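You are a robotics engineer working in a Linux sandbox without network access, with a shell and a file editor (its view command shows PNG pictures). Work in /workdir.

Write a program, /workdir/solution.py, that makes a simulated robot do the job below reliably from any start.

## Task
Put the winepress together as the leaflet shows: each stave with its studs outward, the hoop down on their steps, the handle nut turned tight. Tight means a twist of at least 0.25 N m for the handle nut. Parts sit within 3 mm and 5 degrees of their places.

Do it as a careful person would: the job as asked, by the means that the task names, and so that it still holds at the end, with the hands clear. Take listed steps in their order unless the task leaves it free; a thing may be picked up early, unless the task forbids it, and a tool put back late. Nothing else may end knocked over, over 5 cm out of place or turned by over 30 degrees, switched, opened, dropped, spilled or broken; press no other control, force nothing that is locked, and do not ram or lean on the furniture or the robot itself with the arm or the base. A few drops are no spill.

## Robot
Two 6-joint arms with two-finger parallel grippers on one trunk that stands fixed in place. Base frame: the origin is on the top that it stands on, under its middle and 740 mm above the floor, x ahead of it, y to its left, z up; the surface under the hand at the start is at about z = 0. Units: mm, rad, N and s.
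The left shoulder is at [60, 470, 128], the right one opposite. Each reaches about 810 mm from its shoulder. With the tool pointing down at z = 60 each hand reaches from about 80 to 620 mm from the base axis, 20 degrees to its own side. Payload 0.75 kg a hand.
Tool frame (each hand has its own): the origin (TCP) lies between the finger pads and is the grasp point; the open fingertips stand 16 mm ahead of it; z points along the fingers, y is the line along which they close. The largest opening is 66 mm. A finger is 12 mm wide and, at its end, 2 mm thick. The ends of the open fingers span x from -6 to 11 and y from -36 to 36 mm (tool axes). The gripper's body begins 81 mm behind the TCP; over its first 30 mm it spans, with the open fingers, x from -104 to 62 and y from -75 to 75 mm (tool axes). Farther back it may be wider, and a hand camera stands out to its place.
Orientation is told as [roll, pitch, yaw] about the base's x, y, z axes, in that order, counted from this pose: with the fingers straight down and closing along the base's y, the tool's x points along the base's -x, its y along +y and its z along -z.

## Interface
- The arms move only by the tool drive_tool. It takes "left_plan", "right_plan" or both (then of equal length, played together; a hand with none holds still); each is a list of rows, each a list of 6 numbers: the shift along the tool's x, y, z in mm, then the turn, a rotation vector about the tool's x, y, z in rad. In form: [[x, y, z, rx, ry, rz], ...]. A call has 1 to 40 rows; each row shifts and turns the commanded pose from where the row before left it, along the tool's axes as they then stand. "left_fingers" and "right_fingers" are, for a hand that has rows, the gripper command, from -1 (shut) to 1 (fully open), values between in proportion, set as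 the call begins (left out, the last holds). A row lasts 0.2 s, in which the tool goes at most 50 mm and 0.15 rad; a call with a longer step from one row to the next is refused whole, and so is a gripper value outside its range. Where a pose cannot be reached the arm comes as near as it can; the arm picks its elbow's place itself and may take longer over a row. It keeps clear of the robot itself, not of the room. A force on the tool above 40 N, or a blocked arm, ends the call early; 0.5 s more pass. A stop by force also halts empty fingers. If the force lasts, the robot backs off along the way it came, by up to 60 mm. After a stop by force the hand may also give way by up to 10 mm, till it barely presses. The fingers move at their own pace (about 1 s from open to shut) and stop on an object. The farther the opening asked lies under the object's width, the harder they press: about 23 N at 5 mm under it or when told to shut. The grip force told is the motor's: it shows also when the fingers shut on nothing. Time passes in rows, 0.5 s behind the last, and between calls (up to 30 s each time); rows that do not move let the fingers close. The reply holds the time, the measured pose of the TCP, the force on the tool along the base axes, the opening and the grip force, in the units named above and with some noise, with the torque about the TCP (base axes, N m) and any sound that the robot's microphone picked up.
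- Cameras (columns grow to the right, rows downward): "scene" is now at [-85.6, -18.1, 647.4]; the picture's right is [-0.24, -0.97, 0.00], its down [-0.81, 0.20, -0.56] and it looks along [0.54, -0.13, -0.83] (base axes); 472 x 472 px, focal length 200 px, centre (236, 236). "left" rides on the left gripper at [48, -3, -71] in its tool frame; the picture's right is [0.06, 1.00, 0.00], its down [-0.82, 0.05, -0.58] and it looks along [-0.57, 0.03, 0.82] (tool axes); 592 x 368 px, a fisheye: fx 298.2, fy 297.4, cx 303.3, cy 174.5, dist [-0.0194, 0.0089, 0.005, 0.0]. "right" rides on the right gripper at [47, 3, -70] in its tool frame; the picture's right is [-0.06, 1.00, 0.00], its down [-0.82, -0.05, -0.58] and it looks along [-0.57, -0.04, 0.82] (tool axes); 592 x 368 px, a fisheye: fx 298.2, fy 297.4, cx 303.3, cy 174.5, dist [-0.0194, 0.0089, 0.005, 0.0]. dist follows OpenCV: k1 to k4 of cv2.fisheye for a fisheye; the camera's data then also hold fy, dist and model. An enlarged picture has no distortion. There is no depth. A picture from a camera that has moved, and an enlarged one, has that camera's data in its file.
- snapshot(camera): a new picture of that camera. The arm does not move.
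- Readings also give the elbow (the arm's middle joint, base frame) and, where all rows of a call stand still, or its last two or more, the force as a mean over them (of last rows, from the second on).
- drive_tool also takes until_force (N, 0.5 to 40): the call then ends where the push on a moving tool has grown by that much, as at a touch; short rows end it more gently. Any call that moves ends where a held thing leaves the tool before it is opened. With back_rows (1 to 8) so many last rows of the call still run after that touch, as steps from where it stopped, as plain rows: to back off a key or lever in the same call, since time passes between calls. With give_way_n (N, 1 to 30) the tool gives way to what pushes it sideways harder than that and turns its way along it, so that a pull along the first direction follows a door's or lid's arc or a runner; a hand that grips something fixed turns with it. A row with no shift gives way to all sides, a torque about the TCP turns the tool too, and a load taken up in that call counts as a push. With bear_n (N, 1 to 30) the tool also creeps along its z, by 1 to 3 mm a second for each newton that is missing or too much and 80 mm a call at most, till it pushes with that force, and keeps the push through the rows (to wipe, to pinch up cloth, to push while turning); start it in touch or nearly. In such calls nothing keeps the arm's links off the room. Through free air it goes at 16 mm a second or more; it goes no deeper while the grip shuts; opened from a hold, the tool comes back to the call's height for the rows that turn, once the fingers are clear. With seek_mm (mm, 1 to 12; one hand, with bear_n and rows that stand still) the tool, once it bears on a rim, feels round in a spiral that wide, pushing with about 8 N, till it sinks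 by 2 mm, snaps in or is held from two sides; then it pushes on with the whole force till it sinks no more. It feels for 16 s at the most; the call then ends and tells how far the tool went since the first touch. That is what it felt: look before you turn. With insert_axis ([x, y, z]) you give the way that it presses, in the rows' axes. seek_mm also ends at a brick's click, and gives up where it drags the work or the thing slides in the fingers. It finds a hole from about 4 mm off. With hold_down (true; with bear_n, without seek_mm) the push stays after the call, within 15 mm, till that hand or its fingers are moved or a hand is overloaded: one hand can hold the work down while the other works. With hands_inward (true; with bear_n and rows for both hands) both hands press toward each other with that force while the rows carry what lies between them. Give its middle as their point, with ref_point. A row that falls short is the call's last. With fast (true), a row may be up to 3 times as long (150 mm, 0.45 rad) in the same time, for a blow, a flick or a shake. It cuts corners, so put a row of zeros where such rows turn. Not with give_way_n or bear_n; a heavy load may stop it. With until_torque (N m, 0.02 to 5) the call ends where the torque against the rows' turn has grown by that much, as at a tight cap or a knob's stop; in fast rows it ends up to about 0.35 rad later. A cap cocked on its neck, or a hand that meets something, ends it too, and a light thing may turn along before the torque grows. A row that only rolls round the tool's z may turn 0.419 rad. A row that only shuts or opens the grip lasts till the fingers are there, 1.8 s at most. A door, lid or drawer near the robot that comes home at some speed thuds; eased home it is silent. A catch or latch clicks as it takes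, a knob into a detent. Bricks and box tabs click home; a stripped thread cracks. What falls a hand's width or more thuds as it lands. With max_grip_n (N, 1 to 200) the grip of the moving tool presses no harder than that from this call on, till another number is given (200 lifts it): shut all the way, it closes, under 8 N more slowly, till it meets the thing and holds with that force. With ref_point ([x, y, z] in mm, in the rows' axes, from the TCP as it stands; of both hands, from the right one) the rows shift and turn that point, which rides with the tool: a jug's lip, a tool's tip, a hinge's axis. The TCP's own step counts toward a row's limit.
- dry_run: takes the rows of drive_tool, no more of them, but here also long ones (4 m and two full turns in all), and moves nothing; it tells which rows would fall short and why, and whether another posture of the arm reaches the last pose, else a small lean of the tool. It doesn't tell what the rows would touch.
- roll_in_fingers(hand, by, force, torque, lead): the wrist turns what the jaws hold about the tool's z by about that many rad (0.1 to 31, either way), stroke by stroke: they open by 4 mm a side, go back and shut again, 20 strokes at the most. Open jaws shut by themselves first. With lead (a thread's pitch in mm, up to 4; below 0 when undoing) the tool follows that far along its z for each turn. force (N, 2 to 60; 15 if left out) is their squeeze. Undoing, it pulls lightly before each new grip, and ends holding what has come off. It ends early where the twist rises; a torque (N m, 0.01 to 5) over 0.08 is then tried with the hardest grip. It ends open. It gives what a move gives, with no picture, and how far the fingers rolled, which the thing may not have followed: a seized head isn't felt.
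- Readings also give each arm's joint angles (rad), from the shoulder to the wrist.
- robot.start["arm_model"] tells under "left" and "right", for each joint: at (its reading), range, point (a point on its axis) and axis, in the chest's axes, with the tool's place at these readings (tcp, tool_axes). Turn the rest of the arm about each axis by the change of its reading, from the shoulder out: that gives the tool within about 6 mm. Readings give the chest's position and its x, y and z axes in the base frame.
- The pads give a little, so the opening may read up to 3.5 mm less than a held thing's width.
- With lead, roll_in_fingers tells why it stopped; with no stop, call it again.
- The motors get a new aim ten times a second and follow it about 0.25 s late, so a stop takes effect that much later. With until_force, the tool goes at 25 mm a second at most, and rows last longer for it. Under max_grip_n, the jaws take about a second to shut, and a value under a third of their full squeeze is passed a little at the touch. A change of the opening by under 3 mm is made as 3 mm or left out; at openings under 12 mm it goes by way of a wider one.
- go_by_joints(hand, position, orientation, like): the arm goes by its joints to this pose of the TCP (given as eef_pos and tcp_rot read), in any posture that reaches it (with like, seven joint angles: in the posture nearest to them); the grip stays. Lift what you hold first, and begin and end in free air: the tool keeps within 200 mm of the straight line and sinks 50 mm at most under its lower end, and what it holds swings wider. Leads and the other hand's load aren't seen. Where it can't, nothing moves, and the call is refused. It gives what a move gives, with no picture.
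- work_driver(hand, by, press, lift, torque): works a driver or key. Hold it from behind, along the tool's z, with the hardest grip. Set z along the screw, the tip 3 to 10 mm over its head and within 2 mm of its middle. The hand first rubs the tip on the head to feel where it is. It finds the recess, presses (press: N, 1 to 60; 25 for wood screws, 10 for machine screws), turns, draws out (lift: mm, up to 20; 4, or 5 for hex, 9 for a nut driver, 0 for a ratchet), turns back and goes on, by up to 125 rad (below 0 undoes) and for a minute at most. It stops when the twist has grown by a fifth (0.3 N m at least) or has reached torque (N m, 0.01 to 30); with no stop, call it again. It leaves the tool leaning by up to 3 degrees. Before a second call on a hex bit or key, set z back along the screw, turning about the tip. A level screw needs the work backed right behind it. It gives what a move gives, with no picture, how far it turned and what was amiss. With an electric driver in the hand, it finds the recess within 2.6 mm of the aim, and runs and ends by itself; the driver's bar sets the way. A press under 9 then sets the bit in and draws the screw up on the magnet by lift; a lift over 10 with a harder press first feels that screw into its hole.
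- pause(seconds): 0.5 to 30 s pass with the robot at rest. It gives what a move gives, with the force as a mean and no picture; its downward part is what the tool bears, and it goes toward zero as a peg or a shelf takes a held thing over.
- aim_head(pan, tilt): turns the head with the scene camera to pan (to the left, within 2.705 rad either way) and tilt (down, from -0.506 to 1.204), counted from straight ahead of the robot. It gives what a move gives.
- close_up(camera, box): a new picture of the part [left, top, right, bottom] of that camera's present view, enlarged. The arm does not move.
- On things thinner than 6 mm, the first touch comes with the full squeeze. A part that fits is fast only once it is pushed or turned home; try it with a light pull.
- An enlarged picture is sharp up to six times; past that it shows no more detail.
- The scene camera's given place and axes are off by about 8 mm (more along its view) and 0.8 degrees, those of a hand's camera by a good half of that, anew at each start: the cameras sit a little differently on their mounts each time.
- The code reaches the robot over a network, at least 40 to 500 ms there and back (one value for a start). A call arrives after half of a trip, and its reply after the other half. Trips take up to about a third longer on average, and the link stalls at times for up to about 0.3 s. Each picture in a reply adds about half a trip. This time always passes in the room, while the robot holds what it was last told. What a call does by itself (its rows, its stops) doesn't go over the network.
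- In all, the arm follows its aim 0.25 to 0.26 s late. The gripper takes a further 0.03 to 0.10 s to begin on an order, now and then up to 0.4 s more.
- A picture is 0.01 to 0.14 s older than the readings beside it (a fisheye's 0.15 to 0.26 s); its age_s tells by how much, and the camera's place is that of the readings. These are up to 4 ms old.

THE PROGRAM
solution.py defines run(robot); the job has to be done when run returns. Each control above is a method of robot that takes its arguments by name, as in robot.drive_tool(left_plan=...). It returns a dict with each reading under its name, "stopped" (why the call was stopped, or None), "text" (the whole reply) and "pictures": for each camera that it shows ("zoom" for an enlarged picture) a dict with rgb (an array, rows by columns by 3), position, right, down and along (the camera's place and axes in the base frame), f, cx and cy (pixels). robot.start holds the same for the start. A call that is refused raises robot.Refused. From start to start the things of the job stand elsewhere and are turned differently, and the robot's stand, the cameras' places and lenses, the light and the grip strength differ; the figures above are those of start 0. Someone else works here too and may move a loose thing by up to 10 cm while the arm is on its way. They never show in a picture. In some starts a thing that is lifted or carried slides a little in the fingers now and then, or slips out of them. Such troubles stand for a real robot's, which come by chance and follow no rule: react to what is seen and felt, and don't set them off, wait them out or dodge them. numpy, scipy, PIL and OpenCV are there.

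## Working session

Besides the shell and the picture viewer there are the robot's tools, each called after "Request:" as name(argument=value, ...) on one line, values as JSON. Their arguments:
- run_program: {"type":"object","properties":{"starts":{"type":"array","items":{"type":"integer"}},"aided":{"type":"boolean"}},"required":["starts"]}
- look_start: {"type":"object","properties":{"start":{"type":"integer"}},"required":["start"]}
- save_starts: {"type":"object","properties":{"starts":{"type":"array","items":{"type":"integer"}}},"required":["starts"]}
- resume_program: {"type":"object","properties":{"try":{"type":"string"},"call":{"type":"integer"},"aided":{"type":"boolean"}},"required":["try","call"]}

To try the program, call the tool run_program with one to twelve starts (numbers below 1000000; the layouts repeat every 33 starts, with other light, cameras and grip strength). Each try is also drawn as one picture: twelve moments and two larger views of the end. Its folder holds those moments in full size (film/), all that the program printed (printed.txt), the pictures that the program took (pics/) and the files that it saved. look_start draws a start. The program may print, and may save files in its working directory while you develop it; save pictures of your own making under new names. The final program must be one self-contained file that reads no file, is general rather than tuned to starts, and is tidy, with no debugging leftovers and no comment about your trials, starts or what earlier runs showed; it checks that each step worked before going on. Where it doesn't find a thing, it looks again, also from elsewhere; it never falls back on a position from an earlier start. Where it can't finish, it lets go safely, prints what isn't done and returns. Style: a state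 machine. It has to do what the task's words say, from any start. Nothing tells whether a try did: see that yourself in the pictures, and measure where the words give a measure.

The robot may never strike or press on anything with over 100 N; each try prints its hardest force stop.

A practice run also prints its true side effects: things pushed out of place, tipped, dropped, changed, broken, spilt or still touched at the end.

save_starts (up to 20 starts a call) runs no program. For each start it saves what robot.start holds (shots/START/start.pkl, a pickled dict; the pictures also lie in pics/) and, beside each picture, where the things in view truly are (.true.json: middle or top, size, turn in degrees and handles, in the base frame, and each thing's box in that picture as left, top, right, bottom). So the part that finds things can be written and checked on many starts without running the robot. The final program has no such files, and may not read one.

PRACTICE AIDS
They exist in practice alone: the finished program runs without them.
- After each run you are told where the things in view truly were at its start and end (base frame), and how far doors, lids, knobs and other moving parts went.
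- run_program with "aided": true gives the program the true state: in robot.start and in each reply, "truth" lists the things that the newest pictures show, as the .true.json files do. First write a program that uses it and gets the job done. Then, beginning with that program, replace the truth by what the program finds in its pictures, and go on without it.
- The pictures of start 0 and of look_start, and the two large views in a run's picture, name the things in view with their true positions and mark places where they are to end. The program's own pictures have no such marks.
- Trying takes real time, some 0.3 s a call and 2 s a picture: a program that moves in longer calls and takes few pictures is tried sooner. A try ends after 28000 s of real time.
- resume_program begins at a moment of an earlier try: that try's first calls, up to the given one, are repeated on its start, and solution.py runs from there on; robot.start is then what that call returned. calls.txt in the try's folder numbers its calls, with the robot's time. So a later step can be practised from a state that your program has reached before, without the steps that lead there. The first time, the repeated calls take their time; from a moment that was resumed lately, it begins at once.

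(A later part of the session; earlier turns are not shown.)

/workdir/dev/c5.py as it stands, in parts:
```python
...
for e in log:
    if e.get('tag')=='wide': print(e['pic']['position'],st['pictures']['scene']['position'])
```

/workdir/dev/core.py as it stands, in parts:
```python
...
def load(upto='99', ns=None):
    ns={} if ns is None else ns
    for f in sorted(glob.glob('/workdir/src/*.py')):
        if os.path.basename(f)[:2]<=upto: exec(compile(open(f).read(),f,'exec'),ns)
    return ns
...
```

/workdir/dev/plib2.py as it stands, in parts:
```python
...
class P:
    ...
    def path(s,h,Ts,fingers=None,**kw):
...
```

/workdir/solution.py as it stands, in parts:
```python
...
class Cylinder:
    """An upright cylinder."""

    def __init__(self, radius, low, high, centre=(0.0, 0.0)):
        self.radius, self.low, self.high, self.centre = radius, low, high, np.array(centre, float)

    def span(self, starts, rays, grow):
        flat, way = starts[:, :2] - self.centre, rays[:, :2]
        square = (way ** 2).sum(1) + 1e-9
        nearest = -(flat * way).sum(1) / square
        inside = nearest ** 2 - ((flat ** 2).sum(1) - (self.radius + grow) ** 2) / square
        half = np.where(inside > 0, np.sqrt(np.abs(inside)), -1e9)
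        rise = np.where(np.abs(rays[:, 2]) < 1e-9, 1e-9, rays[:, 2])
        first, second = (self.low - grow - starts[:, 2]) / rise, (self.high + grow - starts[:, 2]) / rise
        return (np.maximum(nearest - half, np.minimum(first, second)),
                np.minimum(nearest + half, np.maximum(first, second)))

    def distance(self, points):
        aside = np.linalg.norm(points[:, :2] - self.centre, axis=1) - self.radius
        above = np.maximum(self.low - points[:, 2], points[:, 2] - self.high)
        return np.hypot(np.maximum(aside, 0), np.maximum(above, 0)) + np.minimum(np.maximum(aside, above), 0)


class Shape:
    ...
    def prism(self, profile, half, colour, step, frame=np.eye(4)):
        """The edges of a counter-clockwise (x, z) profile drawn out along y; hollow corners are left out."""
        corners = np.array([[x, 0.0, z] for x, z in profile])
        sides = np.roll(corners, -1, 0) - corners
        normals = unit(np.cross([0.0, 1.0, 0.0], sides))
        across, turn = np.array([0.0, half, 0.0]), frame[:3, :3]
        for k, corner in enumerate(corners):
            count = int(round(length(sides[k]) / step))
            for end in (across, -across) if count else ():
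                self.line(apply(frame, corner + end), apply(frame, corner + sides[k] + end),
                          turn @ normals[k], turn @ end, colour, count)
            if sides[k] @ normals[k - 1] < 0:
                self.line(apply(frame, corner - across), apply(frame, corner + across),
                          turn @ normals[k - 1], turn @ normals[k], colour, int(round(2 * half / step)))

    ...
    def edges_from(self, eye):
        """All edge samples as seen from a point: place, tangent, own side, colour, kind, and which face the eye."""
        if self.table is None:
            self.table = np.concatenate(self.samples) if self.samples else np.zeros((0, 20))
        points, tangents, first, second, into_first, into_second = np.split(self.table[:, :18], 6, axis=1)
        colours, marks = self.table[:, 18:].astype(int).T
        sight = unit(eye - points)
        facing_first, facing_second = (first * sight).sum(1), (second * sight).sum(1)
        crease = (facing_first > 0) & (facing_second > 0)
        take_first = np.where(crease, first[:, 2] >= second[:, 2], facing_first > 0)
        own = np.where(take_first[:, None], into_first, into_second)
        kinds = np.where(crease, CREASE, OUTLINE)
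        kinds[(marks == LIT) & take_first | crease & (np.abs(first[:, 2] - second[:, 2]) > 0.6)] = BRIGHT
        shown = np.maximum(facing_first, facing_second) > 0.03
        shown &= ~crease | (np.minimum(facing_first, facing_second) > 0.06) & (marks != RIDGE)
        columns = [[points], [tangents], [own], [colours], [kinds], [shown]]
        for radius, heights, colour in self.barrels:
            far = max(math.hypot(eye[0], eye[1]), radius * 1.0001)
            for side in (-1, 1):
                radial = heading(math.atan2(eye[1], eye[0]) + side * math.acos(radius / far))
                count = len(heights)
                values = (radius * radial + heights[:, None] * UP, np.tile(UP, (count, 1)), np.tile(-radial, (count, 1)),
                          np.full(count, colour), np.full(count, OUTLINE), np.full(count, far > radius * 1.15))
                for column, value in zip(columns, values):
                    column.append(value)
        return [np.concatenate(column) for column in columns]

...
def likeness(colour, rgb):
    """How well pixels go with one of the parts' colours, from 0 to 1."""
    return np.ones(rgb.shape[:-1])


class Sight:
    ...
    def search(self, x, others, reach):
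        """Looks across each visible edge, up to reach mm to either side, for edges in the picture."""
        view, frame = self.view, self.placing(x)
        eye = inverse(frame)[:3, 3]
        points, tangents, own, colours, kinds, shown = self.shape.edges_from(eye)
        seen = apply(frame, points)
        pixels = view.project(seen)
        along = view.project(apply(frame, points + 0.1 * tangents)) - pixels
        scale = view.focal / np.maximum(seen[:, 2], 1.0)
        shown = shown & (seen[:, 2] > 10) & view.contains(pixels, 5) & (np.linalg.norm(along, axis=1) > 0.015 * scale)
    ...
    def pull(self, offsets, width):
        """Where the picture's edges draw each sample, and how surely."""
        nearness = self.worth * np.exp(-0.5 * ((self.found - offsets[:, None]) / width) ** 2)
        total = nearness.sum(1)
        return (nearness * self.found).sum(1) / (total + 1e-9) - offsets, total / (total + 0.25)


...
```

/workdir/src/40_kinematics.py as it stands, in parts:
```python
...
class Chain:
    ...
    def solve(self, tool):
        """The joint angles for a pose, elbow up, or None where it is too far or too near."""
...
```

```bash
cd /workdir && mkdir -p old && cp -r src old/src_v0 && sed -i "s#/workdir/src/#/workdir/'+os.environ.get('SRC','src')+'/#" dev/core.py && cat > src/00_head.py <<'E'
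"""Puts the winepress together: disc, plate, spacers, staves, hoop, washer and handle nut."""

import heapq
import itertools
import math
from collections import Counter
from functools import lru_cache

import cv2
import numpy as np
from scipy.optimize import least_squares
from scipy.spatial import ConvexHull
from scipy.spatial.transform import Rotation

E
cat > src/10_geometry.py <<'E'
# ---------------------------------------------------------------- poses

UP = np.array([0.0, 0.0, 1.0])
TOOL_DOWN = np.diag([-1.0, 1.0, -1.0])
DEGREE = math.pi / 180


def rot(vector):
    return cv2.Rodrigues(np.asarray(vector, float).reshape(3, 1))[0]


def rotvec(matrix):
    return Rotation.from_matrix(matrix[:3, :3]).as_rotvec()


def about_y(angle):
    cos, sin = math.cos(angle), math.sin(angle)
    return np.array([[cos, 0, sin], [0, 1, 0], [-sin, 0, cos]])


def about_z(angle):
    cos, sin = math.cos(angle), math.sin(angle)
    return np.array([[cos, -sin, 0], [sin, cos, 0], [0, 0, 1]])


def pose(position=(0.0, 0.0, 0.0), matrix=None):
    result = np.eye(4)
    result[:3, 3] = position
    if matrix is not None:
        result[:3, :3] = matrix
    return result


def standing(position, yaw=0.0):
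    return pose(position, about_z(yaw))


def inverse(frame):
    return pose(-frame[:3, :3].T @ frame[:3, 3], frame[:3, :3].T)


def apply(frame, points):
    return np.asarray(points, float) @ frame[:3, :3].T + frame[:3, 3]


def shifted(frame, shift):
    return pose(frame[:3, 3] + shift, frame[:3, :3])


def raised(frame, height):
    return shifted(frame, height * UP)


def nudged(frame, change, pivot=None):
    """A pose shifted by change[:3] and turned by change[3:6] about a point, all in the axes of the pose's parent."""
    pivot = frame[:3, 3] if pivot is None else pivot
    turn = rot(change[3:6])
    return pose(pivot + change[:3] + turn @ (frame[:3, 3] - pivot), turn @ frame[:3, :3])


def difference(frame, reference, point=(0.0, 0.0, 0.0)):
    """The shift of a point of a body, and the body's turn, from one pose to another."""
    return np.r_[apply(frame, point) - apply(reference, point), rotvec(frame[:3, :3] @ reference[:3, :3].T)]


def yaw_of(frame):
    return math.atan2(frame[1, 0], frame[0, 0])


def tilt_of(frame):
    return math.acos(np.clip(frame[2, 2], -1.0, 1.0))


def turn_of(first, second):
    return math.acos(np.clip(((first[:3, :3] * second[:3, :3]).sum() - 1) / 2, -1.0, 1.0))


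def wrap(angle, period=2 * math.pi):
    return (angle + period / 2) % period - period / 2


def unit(vector):
    vector = np.asarray(vector, float)
    return vector / np.maximum(np.linalg.norm(vector, axis=-1, keepdims=True), 1e-9)


def length(vector):
    return math.sqrt(np.dot(vector, vector))


def heading(angle):
    return np.array([math.cos(angle), math.sin(angle), 0.0])


def bearing_of(vector):
    return math.atan2(vector[1], vector[0])


def turn_between(first, second):
    """The shortest rotation that takes one direction into another."""
    axis = np.cross(first, second)
    return rot(unit(axis) * math.atan2(length(axis), float(np.dot(first, second))))


def leaning(yaw, lean):
    """The tool's axes when it faces yaw and its fingers lean forward; the camera is then on the low side."""
    return about_z(yaw) @ about_y(-lean) @ TOOL_DOWN


def corners_of(low, high):
    return np.array(list(itertools.product(*zip(low, high))), float)


E
cat > src/20_shapes.py <<'E'
# ---------------------------------------------------------------- shapes

PLAIN, LIT, RIDGE = range(3)
OUTLINE, CREASE, BRIGHT = range(3)
ANY, RED, WOOD, BROWN, GOLD, STEEL, BLACK, WHITE = range(8)


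class Convex:
    """The convex solid round some corners."""

    def __init__(self, corners):
        corners = np.asarray(corners, float)
        hull = ConvexHull(corners)
        faces = np.unique(hull.equations.round(4), axis=0)
        self.normals, self.distances = faces[:, :3], -faces[:, 3]
        self.edges = []
        for face, neighbours in enumerate(hull.neighbors):
            for other in neighbours[neighbours > face]:
                first, second = hull.equations[[face, other], :3]
                if first @ second < 0.999:
                    start, end = corners[np.intersect1d(hull.simplices[face], hull.simplices[other])]
                    self.edges.append((start, end, first, second))

    def cloud(self, step):
        return np.concatenate([np.linspace(start, end, 2 + int(length(end - start) / step))
                               for start, end, _, _ in self.edges])

    def span(self, starts, rays, grow):
        """Where rays enter and leave the solid."""
        room = self.distances + grow - starts @ self.normals.T
        rate = rays @ self.normals.T
        rate = np.where(np.abs(rate) < 1e-9, 1e-9, rate)
        reach = room / rate
        return np.where(rate < 0, reach, -np.inf).max(1), np.where(rate > 0, reach, np.inf).min(1)

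    def distance(self, points):
        return (points @ self.normals.T - self.distances).max(1)


def box(low, high, frame=np.eye(4)):
    return Convex(apply(frame, corners_of(low, high)))


class Cylinder:
    """An upright cylinder."""

    def __init__(self, radius, low, high, centre=(0.0, 0.0)):
        self.radius, self.low, self.high, self.centre = radius, low, high, np.array(centre, float)

    def cloud(self, step):
        angles = np.linspace(0, 2 * math.pi, max(6, int(2 * math.pi * self.radius / step)), endpoint=False)
        ring = self.centre + self.radius * np.c_[np.cos(angles), np.sin(angles)]
        levels = 2 + int((self.high - self.low) / max(step, self.radius))
        return np.concatenate([np.c_[ring, np.full(len(ring), z)] for z in np.linspace(self.low, self.high, levels)])

    def span(self, starts, rays, grow):
        flat, way = starts[:, :2] - self.centre, rays[:, :2]
        square = (way ** 2).sum(1) + 1e-9
        nearest = -(flat * way).sum(1) / square
        inside = nearest ** 2 - ((flat ** 2).sum(1) - (self.radius + grow) ** 2) / square
        half = np.where(inside > 0, np.sqrt(np.abs(inside)), -1e9)
        rise = np.where(np.abs(rays[:, 2]) < 1e-9, 1e-9, rays[:, 2])
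        first, second = (self.low - grow - starts[:, 2]) / rise, (self.high + grow - starts[:, 2]) / rise
        return (np.maximum(nearest - half, np.minimum(first, second)),
                np.minimum(nearest + half, np.maximum(first, second)))

    def distance(self, points):
        aside = np.hypot(points[:, 0] - self.centre[0], points[:, 1] - self.centre[1]) - self.radius
        above = np.maximum(self.low - points[:, 2], points[:, 2] - self.high)
        return np.hypot(np.maximum(aside, 0), np.maximum(above, 0)) + np.minimum(np.maximum(aside, above), 0)


def shaft(radius):
    return Cylinder(radius, -1e4, 1e4) if radius else None


class Shape:
    """A rigid thing: the edges that a camera can see of it, and the solids, each perhaps hollow, that it fills.

    An edge sample is a point, its tangent, and for each of the two faces that meet there the face's normal and the
    direction into it. A LIT edge borders an upward face that outshines its surroundings; a RIDGE shows only where
    it is part of the outline. The bulk, if given, is a coarser set of solids to keep clear of.
    """

    def __init__(self, solids=(), step=5.0):
        self.samples, self.barrels, self.solids = [np.zeros((0, 20))], [], [(solid, None) for solid in solids]
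        self.bulk, self.step = None, step

    def finished(self):
        self.samples, self.bulk = np.concatenate(self.samples), self.bulk or self.solids
        self.cloud = np.unique(np.concatenate([solid.cloud(self.step) for solid, _ in self.bulk]).round(2), axis=0)
        self.middle = (self.cloud.min(0) + self.cloud.max(0)) / 2
        self.radius = float(np.linalg.norm(self.cloud - self.middle, axis=1).max())
        return self

    def edge(self, points, tangents, first, second, colour, mark=PLAIN):
        points = np.asarray(points, float)
        tangents, first, second = (unit(np.broadcast_to(v, points.shape)) for v in (tangents, first, second))
        into_first, into_second = np.cross(tangents, first), np.cross(tangents, second)
        into_first *= -np.sign((into_first * second).sum(1, keepdims=True))
        into_second *= -np.sign((into_second * first).sum(1, keepdims=True))
        marks = np.tile([colour, mark], (len(points), 1))
        self.samples.append(np.c_[points, tangents, first, second, into_first, into_second, marks])

    def line(self, start, end, first, second, colour, step, mark=PLAIN):
        start, end = np.asarray(start, float), np.asarray(end, float)
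        count = max(1, round(length(end - start) / step))
        parts = (np.arange(count)[:, None] + 1.0) / (count + 1.0)
        self.edge(start + parts * (end - start), end - start, first, second, colour, mark)

    def circle(self, radius, height, facing, outward, colour, count, mark=PLAIN, gap=0.0, centre=(0.0, 0.0)):
        angles = gap + (np.arange(count) + 0.5) / count * (2 * math.pi - 2 * gap)
        radial = np.c_[np.cos(angles), np.sin(angles), np.zeros(count)]
        points = radius * radial + [centre[0], centre[1], height]
        self.edge(points, np.cross(UP, radial), facing * UP, outward * radial, colour, mark)

    def barrel(self, radius, low, high, colour, count):
        self.barrels.append((radius, low + (np.arange(count) + 1.0) / (count + 1.0) * (high - low), colour))

    def tube(self, bore, radius, low, high, colour, count, foot=True):
        self.circle(radius, high, 1, 1, colour, count)
        if foot:
            self.circle(radius, low, -1, 1, colour, count)
        if high - low > 6:
            self.barrel(radius, low, high, colour, int((high - low) / 3))
        self.solids.append((Cylinder(radius, low, high), shaft(bore)))

    def prism(self, profile, half, colour, step):
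        """The edges of a counter-clockwise (x, z) profile drawn out along y; hollow corners are left out."""
        corners = np.array([[x, 0.0, z] for x, z in profile])
        sides = np.roll(corners, -1, 0) - corners
        normals = unit(np.cross([0.0, 1.0, 0.0], sides))
        across = np.array([0.0, half, 0.0])
        for k, corner in enumerate(corners):
            for end in (across, -across):
                self.line(corner + end, corner + sides[k] + end, normals[k], end, colour, step)
            if sides[k] @ normals[k - 1] < 0:
                self.line(corner - across, corner + across, normals[k - 1], normals[k], colour, step / 2)

    def block(self, solid, colour, step, mark=RIDGE):
        for start, end, first, second in solid.edges:
            self.line(start, end, first, second, colour, step, mark)
        self.solids.append((solid, None))

    def edges_from(self, eye):
        """All edge samples as seen from a point: place, tangent, own side, colour, kind, and which face the eye."""
        points, tangents, first, second, into_first, into_second = np.split(self.samples[:, :18], 6, axis=1)
        colours, marks = self.samples[:, 18:].astype(int).T
        sight = unit(eye - points)
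        facing_first, facing_second = (first * sight).sum(1), (second * sight).sum(1)
        crease = (facing_first > 0) & (facing_second > 0)
        take_first = np.where(crease, first[:, 2] >= second[:, 2], facing_first > 0)
        own = np.where(take_first[:, None], into_first, into_second)
        kinds = np.where(crease, CREASE, OUTLINE)
        kinds[(marks == LIT) & take_first | crease & (np.abs(first[:, 2] - second[:, 2]) > 0.6)] = BRIGHT
        shown = np.maximum(facing_first, facing_second) > 0.03
        shown &= ~crease | (np.minimum(facing_first, facing_second) > 0.06) & (marks != RIDGE)
        columns = [[points], [tangents], [own], [colours], [kinds], [shown]]
        for radius, heights, colour in self.barrels:
            far, count = max(length(eye[:2]), radius * 1.0001), len(heights)
            for side in (-1, 1):
                radial = heading(bearing_of(eye) + side * math.acos(radius / far))
                values = (radius * radial + heights[:, None] * UP, np.tile(UP, (count, 1)), np.tile(-radial, (count, 1)),
                          np.full(count, colour), np.full(count, OUTLINE), np.full(count, far > radius * 1.15))
                for column, value in zip(columns, values):
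                    column.append(value)
        return [np.concatenate(column) for column in columns]

    def hides(self, points, eye, grow):
        rays = eye - points
        nearest = 0.5 / np.linalg.norm(rays, axis=1)
        hidden = np.zeros(len(points), bool)
        for solid, hollow in self.solids:
            enter, leave = solid.span(points, rays, grow)
            enter, leave = np.maximum(enter, nearest), np.minimum(leave, 1.0)
            hit = enter < leave
            if hollow is not None and hit.any():
                hollow_enter, hollow_leave = hollow.span(points, rays, -grow)
                hit &= (enter < hollow_enter) | (leave > hollow_leave)
            hidden |= hit
        return hidden

    def distance(self, points):
        nearest = np.full(len(points), np.inf)
        for solid, hollow in self.bulk:
            away = solid.distance(points)
            nearest = np.minimum(nearest, away if hollow is None else np.maximum(away, -hollow.distance(points)))
        return nearest


class Thing:
    """A shape at a pose in the base frame."""

    def __init__(self, shape, frame, kind=None):
        self.shape, self.pose, self.kind = shape, frame, kind

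    @property
    def middle(self):
        return apply(self.pose, self.shape.middle)

    def gap(self, other, enough):
        """The distance to another thing; anything beyond enough counts as enough."""
        if length(self.middle - other.middle) > self.shape.radius + other.shape.radius + enough:
            return enough
        between = inverse(other.pose) @ self.pose
        least = enough
        for points, shape in ((apply(between, self.shape.cloud), other.shape),
                              (apply(inverse(between), other.shape.cloud), self.shape)):
            points = points[((points - shape.middle) ** 2).sum(1) < (shape.radius + enough) ** 2]
            if len(points):
                least = min(least, float(shape.distance(points).min()))
        return least


E
cat > src/25_parts.py <<'E'
# ---------------------------------------------------------------- the winepress, the room and the gripper (mm)

FLOOR, SOCKET_TOP, SOCKET_RING, SPINDLE_TOP = 68.0, 84.0, 62.0, 200.0
STAVE_STEP, STAVE_LENGTH = 90.0, 112.0
SOCKETS = [standing(SOCKET_RING * heading(angle * DEGREE) + FLOOR * UP, angle * DEGREE) for angle in range(18, 360, 36)]
SLOTS = [standing([x, y, 6.0]) for x in (25.0, -25.0) for y in (-96.0, -48.0, 0.0, 48.0, 96.0)]
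FINGERTIP = np.array([3.7, 0.0, 15.4])
WIDEST = 66.0


def pan_shape():
    """The origin is on the table under the spindle, and x points along the spout."""
    shape = Shape()
    shape.circle(96.0, 78.4, 1, 1, RED, 100, gap=0.26)
    shape.circle(92.0, 78.4, 1, -1, RED, 100, LIT, gap=0.26)
    shape.circle(96.0, 64.8, -1, 1, RED, 80, gap=0.26)
    shape.barrel(5.8, SOCKET_TOP, 125.0, ANY, 10)
    shape.circle(3.9, SPINDLE_TOP, 1, 1, ANY, 12)
    shape.solids = [(Cylinder(96.0, 64.8, 78.4), shaft(92.0)), (Cylinder(96.0, 64.8, FLOOR), None),
                    (Cylinder(6.0, FLOOR, SPINDLE_TOP), None)]
    shape.bulk = [shape.solids[0], shape.solids[2], (Cylinder(98.0, 0.0, FLOOR), None),
                  (Cylinder(72.0, FLOOR, SOCKET_TOP), shaft(53.0)), (box([90, -19, 60], [122, 19, 78]), None)]
    depth = SOCKET_TOP - FLOOR
    for socket in SOCKETS:
        for thick, wide, outward in ((8.57, 16.25, 1), (6.23, 14.05, -1)):
            rim = apply(socket, [[thick, -wide, depth], [thick, wide, depth], [-thick, wide, depth], [-thick, -wide, depth]])
            for start, end in zip(rim, np.roll(rim, -1, 0)):
                shape.line(start, end, UP, outward * np.cross(end - start, UP), RED, 5.0, LIT)
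        shape.solids.append((box([-8.57, -16.25, 0], [8.57, 16.25, depth], socket),
                             box([-6.23, -14.05, -500], [6.23, 14.05, 500], socket)))
    for side in (-1, 1):
        shape.line([98, side * 17.3, 73], [120, side * 17.3, 73], UP, [0, side, 0], RED, 3.0)
    for angle in (60, 180, 300):
        foot = 90.0 * heading(angle * DEGREE)[:2]
        shape.circle(13.0, 4.0, 1, 1, BLACK, 16, centre=foot)
        shape.bulk.append((Cylinder(13.0, 0.0, 60.0, foot), None))
    return shape.finished()


def stave_shape():
    """The origin is in the middle of the foot, and x points to the side with the studs and the step."""
    profile = [(-6, 0), (6, 0), (6, STAVE_STEP), (1, STAVE_STEP), (1, 102), (-3, STAVE_LENGTH), (-6, STAVE_LENGTH)]
    neck = [[x, y, z] for x, z in profile[3:] + [(-6, STAVE_STEP)] for y in (-14, 14)]
    shape = Shape([box([-6, -14, 0], [6, 14, STAVE_STEP]), Convex(neck)])
    shape.prism(profile, 14.0, WOOD, 3.0)
    return shape.finished()


def wheel_shape(colour, thickness, hub, height):
    shape = Shape()
    shape.tube(6.5, 51.0, 0.0, thickness, colour, 80)
    shape.tube(6.5, hub, thickness, height, colour, 36, foot=False)
    shape.circle(6.5, height, 1, -1, colour, 20)
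    return shape.finished()


def ring_shape(colour, bore, radius, height, band=()):
    shape = Shape()
    count = int(30 + radius)
    shape.tube(bore, radius, 0.0, height, colour, count)
    shape.circle(bore, height, 1, -1, colour, int(15 + bore))
    shape.circle(bore, 0.0, -1, -1, colour, int(15 + bore))
    for level in band:
        shape.circle(radius, level, -1, 1, ANY, count)
    return shape.finished()


def nut_shape():
    """The handle lies along x."""
    shape = Shape([Cylinder(11.0, 0.0, 22.0)])
    bar = [corners_of(-half, half) + 30 * UP for half in np.array([41.8, 7.0, 8.0]) - 4.0 * (1 - np.eye(3))]
    shape.block(Convex(np.concatenate(bar)), RED, 2.5)
    shape.circle(15.8, 0.0, -1, 1, RED, 48, RIDGE)
    shape.circle(13.0, 22.0, 1, 1, RED, 40, RIDGE)
    shape.bulk = [shape.solids[1], (Cylinder(16.0, 0.0, 10.0), shaft(6.5)), (Cylinder(13.0, 10.0, 22.0), shaft(6.5))]
    return shape.finished()


def rack_shape():
    shape = Shape(step=12.0)
    shape.block(box([-42, -125, 0], [42, 125, 22]), ANY, 5.0, PLAIN)
    return shape.finished()


def leaflet_shape():
    """The origin is in the middle of the lower edge; the board leans back along x."""
    shape = Shape(step=25.0)
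    shape.block(box([0, -209, 2], [3, 209, 298], pose(matrix=about_y(30 * DEGREE))), WHITE, 6.0)
    shape.bulk = [(Convex([[x, y, z] for x, z in ((-3, 0), (147, 262), (160, 262), (230, 0)) for y in (-212, 212)]), None)]
    return shape.finished()


def finger_corner(side, opening, near, outer, back):
    """A point on one of a finger's four long edges, some way back from its tip."""
    return np.array([8.7 + 0.205 * back if near else -1.3 - 0.352 * back,
                     side * (opening / 2 + 0.097 * back + outer * (1.72 + 0.327 * back)), FINGERTIP[2] - back])


@lru_cache(maxsize=None)
def fingers_shape(opening):
    shape = Shape(step=6.0)
    for side in (-1, 1):
        corners = [finger_corner(side, opening, *which) for which in itertools.product((0, 1), (0, 1), (0, 62))]
        root = corners_of([-22, side * (opening / 2 + 5), -76], [21, side * (opening / 2 + 36), -50])
        shape.solids.append((Convex(np.r_[corners, root]), None))
        inner, outer, far, near = [0, -side, 0.097], [0, side, 0.424], [-1, 0, 0.352], [1, 0, 0.205]
        for start, end, first, second, step in (((0, 0, 0), (0, 0, 50), inner, far, 2.5),
                                                ((1, 1, 0), (1, 1, 35), outer, near, 2.0),
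                                                ((0, 0, 0), (1, 0, 0), inner, UP, 1.0)):
            shape.line(finger_corner(side, opening, *start), finger_corner(side, opening, *end), first, second, BLACK, step)
    return shape.finished()


class Kind:
    """A sort of part, with the colour, height and radius of the face by which it is spotted from above."""

    def __init__(self, name, shape, colour, level, radius, height, turns_alike=0):
        self.name, self.shape, self.colour, self.level, self.radius = name, shape, colour, level, radius
        self.height, self.turns_alike = height, turns_alike

    @property
    def round(self):
        return self.turns_alike == 0


PAN = Kind("pan", pan_shape(), RED, 75.0, 92.0, SPINDLE_TOP, 1)
DISC = Kind("drain disc", wheel_shape(STEEL, 3.0, 14.0, 22.0), STEEL, 4.0, 50.0, 22.0)
PLATE = Kind("pressing plate", wheel_shape(BROWN, 16.0, 22.0, 30.0), BROWN, 14.0, 51.0, 30.0)
SPACER = Kind("spacer block", ring_shape(WOOD, 6.5, 25.0, 30.0, (11.0, 19.0)), WOOD, 27.0, 26.0, 30.0)
STAVE = Kind("stave", stave_shape(), WOOD, 60.0, 14.0, STAVE_LENGTH, 1)
HOOP = Kind("hoop", ring_shape(BLACK, 66.4, 71.0, 18.0), BLACK, 9.0, 69.0, 18.0)
WASHER = Kind("thrust washer", ring_shape(GOLD, 6.6, 19.0, 10.0), GOLD, 7.0, 19.0, 10.0)
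NUT = Kind("handle nut", nut_shape(), RED, 27.0, 20.0, 38.0, 2)
RACK = Kind("rack", rack_shape(), WOOD, 70.0, 90.0, 22.0, 1)
LEAFLET = Kind("leaflet", leaflet_shape(), WHITE, 0.0, 209.0, 260.0, 1)
PALM = Shape([box([-30, -76, -112], [34, 76, -75]), box([30, -20, -105], [63, 20, -66]),
              box([-105, -26, -155], [-25, 26, -81]), box([-32, -38, -200], [36, 38, -100])], 12.0).finished()
ARM_BASE = Shape([Cylinder(122.0, 0.0, 24.0), Cylinder(76.0, 24.0, 85.0), Cylinder(62.0, 85.0, 165.0),
                  box([-230, -55, 0], [0, 55, 80])], 25.0).finished()
CAMERA_POLE = Shape([Cylinder(58.0, 0.0, 90.0, (5, 0)), Cylinder(50.0, 90.0, 300.0, (-20, 0)),
                     Cylinder(80.0, 300.0, 720.0, (-70, 0))], 25.0).finished()
ARM_LINK = Shape([box([-36, -36, -30], [36, 36, 335])], 30.0).finished()


E
cat > src/30_vision.py <<'E'
# ---------------------------------------------------------------- pictures

# Ranges of log red/green, log blue/green and log brightness, each counted from the colour of the table.
COLOURS = {RED: ((0.42, 9), (-0.4, 0.4), (-9, 9)), WOOD: ((0.045, 0.3), (-0.38, -0.05), (-0.55, 9)),
           BROWN: ((0.17, 0.45), (-0.4, -0.08), (-1.1, 0.05)), GOLD: ((0.02, 0.6), (-9, -0.45), (-9, 9)),
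           STEEL: ((-0.3, -0.04), (0.03, 0.4), (-0.6, 9)), BLACK: ((-0.35, 0.25), (-0.4, 0.5), (-9, -0.75)),
           WHITE: ((-0.3, -0.05), (0.06, 0.4), (0.2, 9))}
SOFTNESS = (0.015, 0.015, 0.08)


def camera_pose(picture):
    left, _, right = np.linalg.svd(np.c_[picture["right"], picture["down"], picture["along"]])
    return pose(picture["position"], left @ right)


class View:
    """A picture without distortion, with the camera's pose, the table's colour in it, and the robot's parts."""

    def __init__(self, picture, camera, table=None, robot_parts=()):
        self.rgb = np.asarray(picture["rgb"], np.float32)
        self.focal, self.centre = picture["f"], np.array([picture["cx"], picture["cy"]]) - 0.5
        self.camera, self.table, self.robot_parts = camera, table, list(robot_parts)
        self.blurred = {}

    def project(self, points):
        points = np.atleast_2d(points)
        return self.centre + self.focal * points[:, :2] / np.maximum(points[:, 2:], 1.0)

    def pixels_of(self, points):
        return self.project(apply(inverse(self.camera), points))

    def contains(self, pixels, margin=0):
        height, width = self.rgb.shape[:2]
        return (pixels >= margin).all(1) & (pixels[:, 0] < width - margin) & (pixels[:, 1] < height - margin)

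    def sample(self, pixels, blur=1.0):
        if blur not in self.blurred:
            self.blurred[blur] = cv2.GaussianBlur(self.rgb, (0, 0), blur)
        pixels = pixels.astype(np.float32)
        return cv2.remap(self.blurred[blur], pixels[..., 0], pixels[..., 1], cv2.INTER_LINEAR,
                         borderMode=cv2.BORDER_REPLICATE)

    def shades(self, rgb):
        logs = np.log((rgb + 6) / (self.table + 6))
        return logs[..., 0] - logs[..., 1], logs[..., 2] - logs[..., 1], logs.mean(-1)

    def likeness(self, colour, rgb):
        """How well pixels go with one of the parts' colours, from 0 to 1."""
        like = np.ones(rgb.shape[:-1])
        if colour != ANY and self.table is not None:
            for shade, (low, high), soft in zip(self.shades(rgb), COLOURS[colour], SOFTNESS):
                like *= np.clip(0.5 + np.minimum(shade - low, high - shade) / (3 * soft), 0, 1)
        return like

    def hidden(self, points, things, grow=1.0):
        """Which points the things hide from the camera."""
        eye, hidden = self.camera[:3, 3], np.zeros(len(points), bool)
        rays = unit(points - eye)
        for thing in things:
            way = thing.middle - eye
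            near = np.flatnonzero(way @ way - (rays @ way) ** 2 < (thing.shape.radius + grow) ** 2)
            if len(near):
                back = inverse(thing.pose)
                hidden[near] |= thing.shape.hides(apply(back, points[near]), apply(back, eye), grow)
        return hidden


class Sight:
    """One shape in one view, behind some other things. placing(x) gives its pose for the unknowns x."""

    def __init__(self, view, shape, placing, others=()):
        self.view, self.shape, self.placing, self.others = view, shape, placing, list(others)
        self.points, self.hits = np.zeros((0, 3)), np.zeros(0)

    def search(self, x, reach):
        """Looks across each visible edge, up to reach mm to either side, for edges in the picture."""
        view, placed = self.view, self.placing(x)
        frame = inverse(view.camera) @ placed
        eye = inverse(frame)[:3, 3]
        points, tangents, own, colours, kinds, shown = self.shape.edges_from(eye)
        seen = apply(frame, points)
        pixels = view.project(seen)
        along = view.project(apply(frame, points + 0.1 * tangents)) - pixels
        scale = view.focal / np.maximum(seen[:, 2], 1.0)
        index = np.flatnonzero(shown & (seen[:, 2] > 10) & view.contains(pixels, 5)
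                               & (np.linalg.norm(along, axis=1) > 0.015 * scale))
        index = index[~self.shape.hides(points[index], eye, -0.15)]
        index = index[~view.hidden(apply(placed, points[index]), self.others, 0.6)]
        self.points, self.hits = points[index], np.zeros(len(index))
        if not len(index):
            return
        pixels, along, colours, kinds = pixels[index], unit(along[index]), colours[index], kinds[index]
        self.normals = along[:, ::-1] * [-1, 1]
        inward = view.project(apply(frame, points[index] + 0.1 * own[index])) - pixels
        self.normals *= np.where((inward * self.normals).sum(1) < 0, -1, 1)[:, None]
        self.pixels, self.scale = pixels, float(np.median(scale[index]))
        half = max(reach * self.scale, 4.0)
        step = 0.5 if half < 14 else 1.0 if half < 36 else 2.0
        offsets = np.arange(-int(half / step) - 7, int(half / step) + 8) * step
        lines = pixels[:, None] + offsets[None, :, None] * self.normals[:, None]
        blur = max(0.8, step)
        profile = sum(view.sample(lines + k * blur * along[:, None], blur) for k in (-3, -1.5, 0, 1.5, 3)) / 5
        lag = 2 if step < 1 else 1
        change = profile[:, 2 * lag:] - profile[:, :-2 * lag]
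        level = profile[:, lag:-lag].mean(2) + 25
        grey = change.mean(2)
        tint = np.linalg.norm(change - grey[..., None], axis=2)
        strength = np.where((kinds == BRIGHT)[:, None] & (grey <= 0), 0, np.hypot(grey, 1.5 * tint))
        before, middle, after = strength[:, :-2], strength[:, 1:-1], strength[:, 2:]
        peak = (middle > before) & (middle >= after)
        bend = np.minimum(before + after - 2 * middle, -1e-6)
        self.found = offsets[lag + 1:-lag - 1] + step * np.clip(0.5 * (before - after) / bend, -0.5, 0.5)
        contrast = np.maximum(middle - 1.0, 0) / level[:, 1:-1]
        inner = np.minimum(np.arange(lag + 1, len(offsets) - lag - 1) + 2 * lag + 1, len(offsets) - 1)
        fitting = np.ones(contrast.shape)
        for colour in np.unique(colours):
            fitting[colours == colour] = 0.35 + 0.65 * view.likeness(colour, profile[colours == colour][:, inner])
        self.edges = np.where(peak, contrast ** 2 / (contrast ** 2 + 0.04 ** 2), 0)
        self.worth = self.edges * fitting

    def offsets(self, x):
        return ((self.view.pixels_of(apply(self.placing(x), self.points)) - self.pixels) * self.normals).sum(1)

    def pull(self, offsets, width):
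        """Where the picture's edges draw each sample, and how surely."""
        nearness = self.worth * np.exp(-0.5 * ((self.found - offsets[:, None]) / width) ** 2)
        total = nearness.sum(1)
        return (nearness * self.found).sum(1) / (total + 1e-9) - offsets, total / (total + 0.2)

    def judge(self, x):
        if len(self.points):
            near = np.abs(self.found - self.offsets(x)[:, None]) < max(1.0, 0.35 * self.scale)
            self.hits = (self.edges * near).max(1)


class Fit:
    """Finds the unknowns x that lay the shapes on the pictures' edges. Each is 0, give or take its spread.

    Its support is the share of the edges that should be in view which the pictures do show.
    """

    def __init__(self, sights, spread, reach, start=None, finest=1.2):
        spread = np.asarray(spread, float)
        x = np.zeros(len(spread)) if start is None else np.array(start, float)
        information = np.diag(spread ** -2.0)
        for reach in [reach] + [step for step in (8.0, 3.0, 1.2) if finest <= step < 0.65 * reach]:
            for sight in sights:
                sight.search(x, reach)
            active = [sight for sight in sights if len(sight.points)]
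            slopes = [self.slope(sight, x, spread) for sight in active]
            for part in (0.55, 0.55, 0.45, 0.38, 0.3, 0.25, 0.2):
                information, drift = np.diag(spread ** -2.0), -x / spread ** 2
                for sight, slope in zip(active, slopes):
                    width = max(part * reach * sight.scale, 0.9)
                    error, trust = sight.pull(sight.offsets(x), width)
                    trust = trust / (2.5 * width) ** 2
                    information += slope.T @ (trust[:, None] * slope)
                    drift += slope.T @ (trust * error)
                x = x + np.linalg.solve(information, drift)
        for sight in sights:
            sight.judge(x)
        hits = np.concatenate([sight.hits for sight in sights])
        self.sights, self.x, self.covariance = sights, x, np.linalg.inv(information)
        self.samples, self.support = len(hits), float(hits.sum() / (len(hits) + 3))
        self.pose = sights[0].placing(x)

    @staticmethod
    def slope(sight, x, spread):
        here, steps = sight.offsets(x), np.minimum(spread, 1.0) * 1e-3
        return np.array([(sight.offsets(x + step * axis) - here) / step for step, axis in zip(steps, np.eye(len(x)))]).T


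def fit_things(views, things, spread, reach, others=(), pivot=None, start=None, finest=1.2):
    """Fits things that move as one, by a shift and a turn in the base frame about a pivot."""
    pivot = things[0].middle if pivot is None else pivot
    sights = [Sight(view, thing.shape, lambda x, frame=thing.pose: nudged(frame, x, pivot),
                    [other for other in itertools.chain(things, others, view.robot_parts) if other is not thing])
              for view in views for thing in things]
    return Fit(sights, spread, reach, start, finest)


def best_fit(views, guesses, spread, reach, others=()):
    """Tries several guesses, each a list of things, and refines the one that the pictures bear out best."""
    rough = [(fit_things(views, things, spread, reach, others, finest=3.0), things) for things in guesses]
    fit, things = max(rough, key=lambda pair: pair[0].support)
    moved = fit.pose @ inverse(things[0].pose)
    return fit_things(views, [Thing(thing.shape, moved @ thing.pose) for thing in things], spread, 3.0, others)


E
cat > src/35_finder.py <<'E'
# ---------------------------------------------------------------- finding things on the table

CELL = 4.0
GRID = np.stack(np.meshgrid(np.arange(-50, 780, CELL), np.arange(-760, 640, CELL), indexing="ij"), -1)
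ON_TABLE = (25.0, 25.0, 3.0, 0.01, 0.01, 0.25)


def table_colour(views, things):
    """The middling colour of the table in front of the robot, or None if too little of it is in view."""
    points = np.c_[GRID[25:130:2, 80:300:2].reshape(-1, 2), np.zeros(53 * 110)]
    colours = []
    for view in views:
        pixels = view.pixels_of(points)
        free = view.contains(pixels) & ~view.hidden(points, list(things) + view.robot_parts, 8.0)
        if free.any():
            colours.append(view.sample(pixels[None, free])[0])
    return np.median(np.concatenate(colours), 0) if sum(map(len, colours)) > 100 else None


def colour_map(views, colour, level):
    """How much of a colour lies at each cell of a level plane, and which cells are in view."""
    points = np.dstack([GRID, np.full(GRID.shape[:2], level)]).reshape(-1, 3)
    total, count = np.zeros(GRID.shape[:2]), np.zeros(GRID.shape[:2])
    for view in views:
        pixels = view.pixels_of(points)
        seen = view.contains(pixels).reshape(count.shape)
        total += seen * view.likeness(colour, view.sample(pixels.reshape(GRID.shape)))
        count += seen
    return total / np.maximum(count, 1), count > 0


def ring_mean(values, inner, outer):
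    span = np.arange(-int(outer / CELL), int(outer / CELL) + 1) * CELL
    radius = np.hypot(*np.meshgrid(span, span))
    kernel = ((radius >= inner) & (radius <= outer)).astype(float)
    return cv2.filter2D(values, -1, kernel / kernel.sum(), borderType=cv2.BORDER_CONSTANT)


def peaks(score, apart, least, most):
    score, found = score.copy(), []
    while len(found) < most and score.max() > least:
        found.append(np.r_[GRID[np.unravel_index(score.argmax(), score.shape)], 0.0])
        score[np.linalg.norm(GRID - found[-1][:2], axis=2) < apart] = 0
    return found


def long_axis(values, centre, radius):
    """The middle and the direction of the patch round a point."""
    near = np.linalg.norm(GRID - centre[:2], axis=2) < radius
    weights, points = values[near] + 1e-9, GRID[near]
    middle = weights @ points / weights.sum()
    axes = np.linalg.eigh(np.cov(points.T, aweights=weights))[1]
    return np.r_[middle, 0.0], bearing_of(axes[:, 1])


def unexplained(views, colour, level, things):
    """A colour map without what the known things account for."""
    values, _ = colour_map(views, colour, level)
    cells = np.flatnonzero(values > 0.1)
    points = np.c_[GRID.reshape(-1, 2)[cells], np.full(len(cells), level)]
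    eye = views[0].camera[:3, 3]
    beyond = eye + (points - eye) * (eye[2] + 2) / (eye[2] - level)
    values.flat[cells[views[0].hidden(beyond, things, 7.0)]] = 0
    return values


def spot(views, kind, things, most=3):
    """Guesses at where things of a kind stand: for each place, the poses worth trying there."""
    values = unexplained(views, kind.colour, kind.level, things)
    if kind is HOOP:
        score = ring_mean(values, 64, 74) - np.maximum(ring_mean(values, 35, 52), ring_mean(values, 86, 100))
    else:
        score = ring_mean(values, 0, kind.radius) - ring_mean(values, kind.radius + 8, kind.radius + 22)
    guesses = []
    for place in peaks(score, max(kind.radius, 40), 0.1, most):
        if kind is PAN:
            guesses.append([standing(place, yaw * DEGREE) for yaw in range(0, 360, 12)])
        elif kind is NUT:
            middle, yaw = long_axis(values, place, 55)
            guesses.append([standing(middle, yaw + turn) for turn in (0, -0.3, 0.3)])
        elif kind is RACK:
            middle, yaw = long_axis(values, place, 190)
            guesses.append([standing(middle, yaw + turn) @ pose([x, y, 0]) for turn in (-math.pi / 2, math.pi / 2)
                            for x in (-12, 12) for y in (-12, 12)])
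        else:
            guesses.append([standing(place)])
    return guesses


def find_pan(views):
    """The pan's pose as the views have it, or None. The spout tells which way it faces."""
    for guesses in spot(views, PAN, [], 2):
        red, _ = colour_map(views, RED, 72.0)
        centre = fit_things(views, [Thing(ring_shape(RED, 92.0, 96.0, 13.6), raised(guesses[0], 64.8))], ON_TABLE, 14.0).pose

        def redness(frame):
            cells = np.round((apply(frame, corners_of([105, -12, 0], [116, 12, 0]))[:, :2] - GRID[0, 0]) / CELL).astype(int)
            return red[tuple(np.clip(cells, 0, np.array(red.shape) - 1).T)].mean()

        frames = sorted((standing(centre[:3, 3] * [1, 1, 0], yaw_of(guess)) for guess in guesses), key=redness)[-6:]
        fit = best_fit(views, [[Thing(PAN.shape, frame)] for frame in frames], ON_TABLE, 7.0)
        if fit.support > 0.55:
            return fit.pose
    return None


def find_leaflet(views, things):
    """The leaflet is the wide white patch whose lower edge stands on the table."""
    white, _ = colour_map(views, WHITE, 0.0)
    ahead, behind = (cv2.blur(np.roll(white, shift, 0), (int(380 / CELL), 9), borderType=cv2.BORDER_CONSTANT)
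                     for shift in (-6, 6))
    for place in peaks(ahead - behind, 150, 0.1, 2):
        guesses = [[Thing(LEAFLET.shape, standing(place + [0, y, 0], yaw))] for y in (-30, 0, 30) for yaw in (-0.12, 0, 0.12)]
        fit = best_fit(views, guesses, ON_TABLE, 25.0, things)
        if fit.support > 0.45:
            return fit.pose
    return None


def racked(frame, slots):
    return [Thing(RACK.shape, frame, RACK)] + [Thing(STAVE.shape, frame @ slot, STAVE) for slot in slots]


E
cat > dev/t_find.py <<'E'
import sys,time; sys.path.insert(0,'/workdir/dev')
from core import *
t0=time.time(); globals().update(load('35')); print('load',time.time()-t0)
np.set_printoptions(precision=1,suppress=True,linewidth=170)
def drawfit(view,fits,scale=1.5):
    im=cv2.resize(np.clip(view.rgb,0,255).astype(np.uint8),None,fx=scale,fy=scale,interpolation=cv2.INTER_CUBIC)
    for f in fits:
      for s in f.sights:
        if s.view is not view or not len(s.points): continue
        u=(view.pixels_of(apply(s.placing(f.x),s.points))+0.5)*scale-0.5
        for p,h in zip(u,s.hits): cv2.circle(im,(int(round(p[0]*8)),int(round(p[1]*8))),6,(0,255,0) if h>0.4 else (0,120,255),-1,cv2.LINE_AA,3)
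    return im
if __name__=='__main__':
  for s in (0,4,8,10,16,19,25,29):
    t0=time.time()
    st,log=pickle.load(open(f'runs/010_start{s}/log.pkl','rb')); T=log[2]['truth']
    V=[View(e['pic'],camera_pose(e['pic'])) for e in log if e.get('tag')=='half']
    L=[View(e['pic'],camera_pose(e['pic'])) for e in log if e.get('tag') in('leaflet',)]
    tb=table_colour(V,[])
    for v in V+L: v.table=tb
    pan=find_pan(V); t=[t for t in T if t['name']=='press pan'][0]
    a=np.radians(t['yaw']-90); Pn=standing(np.r_[t['centre'][:2],0]-8*heading(a),a)
    print(s,'pan',None if pan is None else (difference(pan,Pn)*[1,1,1,57,57,57]),round(time.time()-t0,1))
    if pan is None: continue
    things=[Thing(PAN.shape,pan)]
    lf=find_leaflet(V+L,things); print('  leaflet',None if lf is None else (lf[:3,3],round(yaw_of(lf),2)),round(time.time()-t0,1))
    if lf is not None: things.append(Thing(LEAFLET.shape,lf))
    things+=[Thing(ARM_BASE,standing([60,y,0])) for y in(470,-470)]+[Thing(CAMERA_POLE,np.eye(4))]
    for g in spot(V,RACK,things,1):
        f=best_fit(V,[racked(p,SLOTS) for p in g],ON_TABLE,14.0,things); S=[t for t in T if t['name']=='stave']
        print('  rack',round(f.support,2),f.pose[:3,3]-np.mean([t['centre'] for t in S],0)*[1,1,0],round(np.degrees(wrap(yaw_of(f.pose)-np.radians(S[0]['yaw']-90))),1),round(time.time()-t0,1))
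        things+=racked(f.pose,SLOTS)
    for k in (HOOP,PLATE,DISC,SPACER,WASHER,NUT):
        o=[]
        for g in spot(V,k,things,4):
            f=best_fit(V,[[Thing(k.shape,p)] for p in g],ON_TABLE,10.0,things); c=[length((f.pose[:3,3]-t['centre'])[:2]) for t in T if t['name']==k.name]
            o.append((round(f.support,2),f.pose[:2,3].round(),round(min(c)) if c else None))
        print('  ',k.name,o)
    print(round(time.time()-t0,1))
E
python3 dev/t_find.py 2>&1 | sed 's/array//g'
```

```text
load 0.3718228340148926
0 pan [-1.8 -1.3  5.5 -0.3 -0.2 -0.1] 0.2
  leaflet (([ 546.9, -153.2,   11. ]), -0.01) 0.5
   hoop []
   pressing plate []
   drain disc []
   spacer block []
   thrust washer []
   handle nut []
0.8
4 pan [-11.2   6.9  -3.6   0.5   0.5  -0. ] 0.3
  leaflet (([491.4,  60.1,   0.2]), -0.09) 0.6
   hoop []
   pressing plate []
   drain disc []
   spacer block []
   thrust washer []
   handle nut []
0.8
8 pan [12.4 -9.2  5.7 -0.3 -0.9  0.2] 0.3
  leaflet (([595. , 120.1,   3.8]), 0.07) 0.6
   hoop []
   pressing plate []
   drain disc []
   spacer block []
   thrust washer []
   handle nut []
0.8
10 pan [-9.2 -2.7 16.8  0.  -0.  -0.5] 0.3
  leaflet (([542.4,  54. ,   7.3]), -0.02) 0.5
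   hoop []
   pressing plate []
   drain disc []
   spacer block []
   thrust washer []
   handle nut []
0.7
16 pan [  -5.     5.5   -6.9   -0.4    0.1 -177.8] 0.3
  leaflet (([ 506.8, -108.7,   -0.9]), 0.09) 0.7
   hoop []
   pressing plate []
   drain disc []
   spacer block []
   thrust washer []
   handle nut []
0.9
19 pan [-0.9  8.5  9.9 -0.1 -0.7  0.8] 0.3
  leaflet (([557.6, -96.7,   7.3]), 0.15) 0.6
   hoop []
   pressing plate []
   drain disc []
   spacer block []
   thrust washer []
   handle nut []
0.7
25 pan [-5.8  1.1 15.4  0.  -0.7  0.5] 0.2
  leaflet (([546.5, 248.4,   4.8]), -0.02) 0.5
   hoop []
   pressing plate []
   drain disc []
   spacer block []
   thrust washer []
   handle nut []
0.7
29 pan [-0.4 -4.9  0.5 -0.3  0.   0.3] 0.3
  leaflet (([528.7,  95.7,  -5.8]), -0.0) 0.7
   hoop []
   pressing plate []
   drain disc []
   spacer block []
   thrust washer []
   handle nut []
0.9
```

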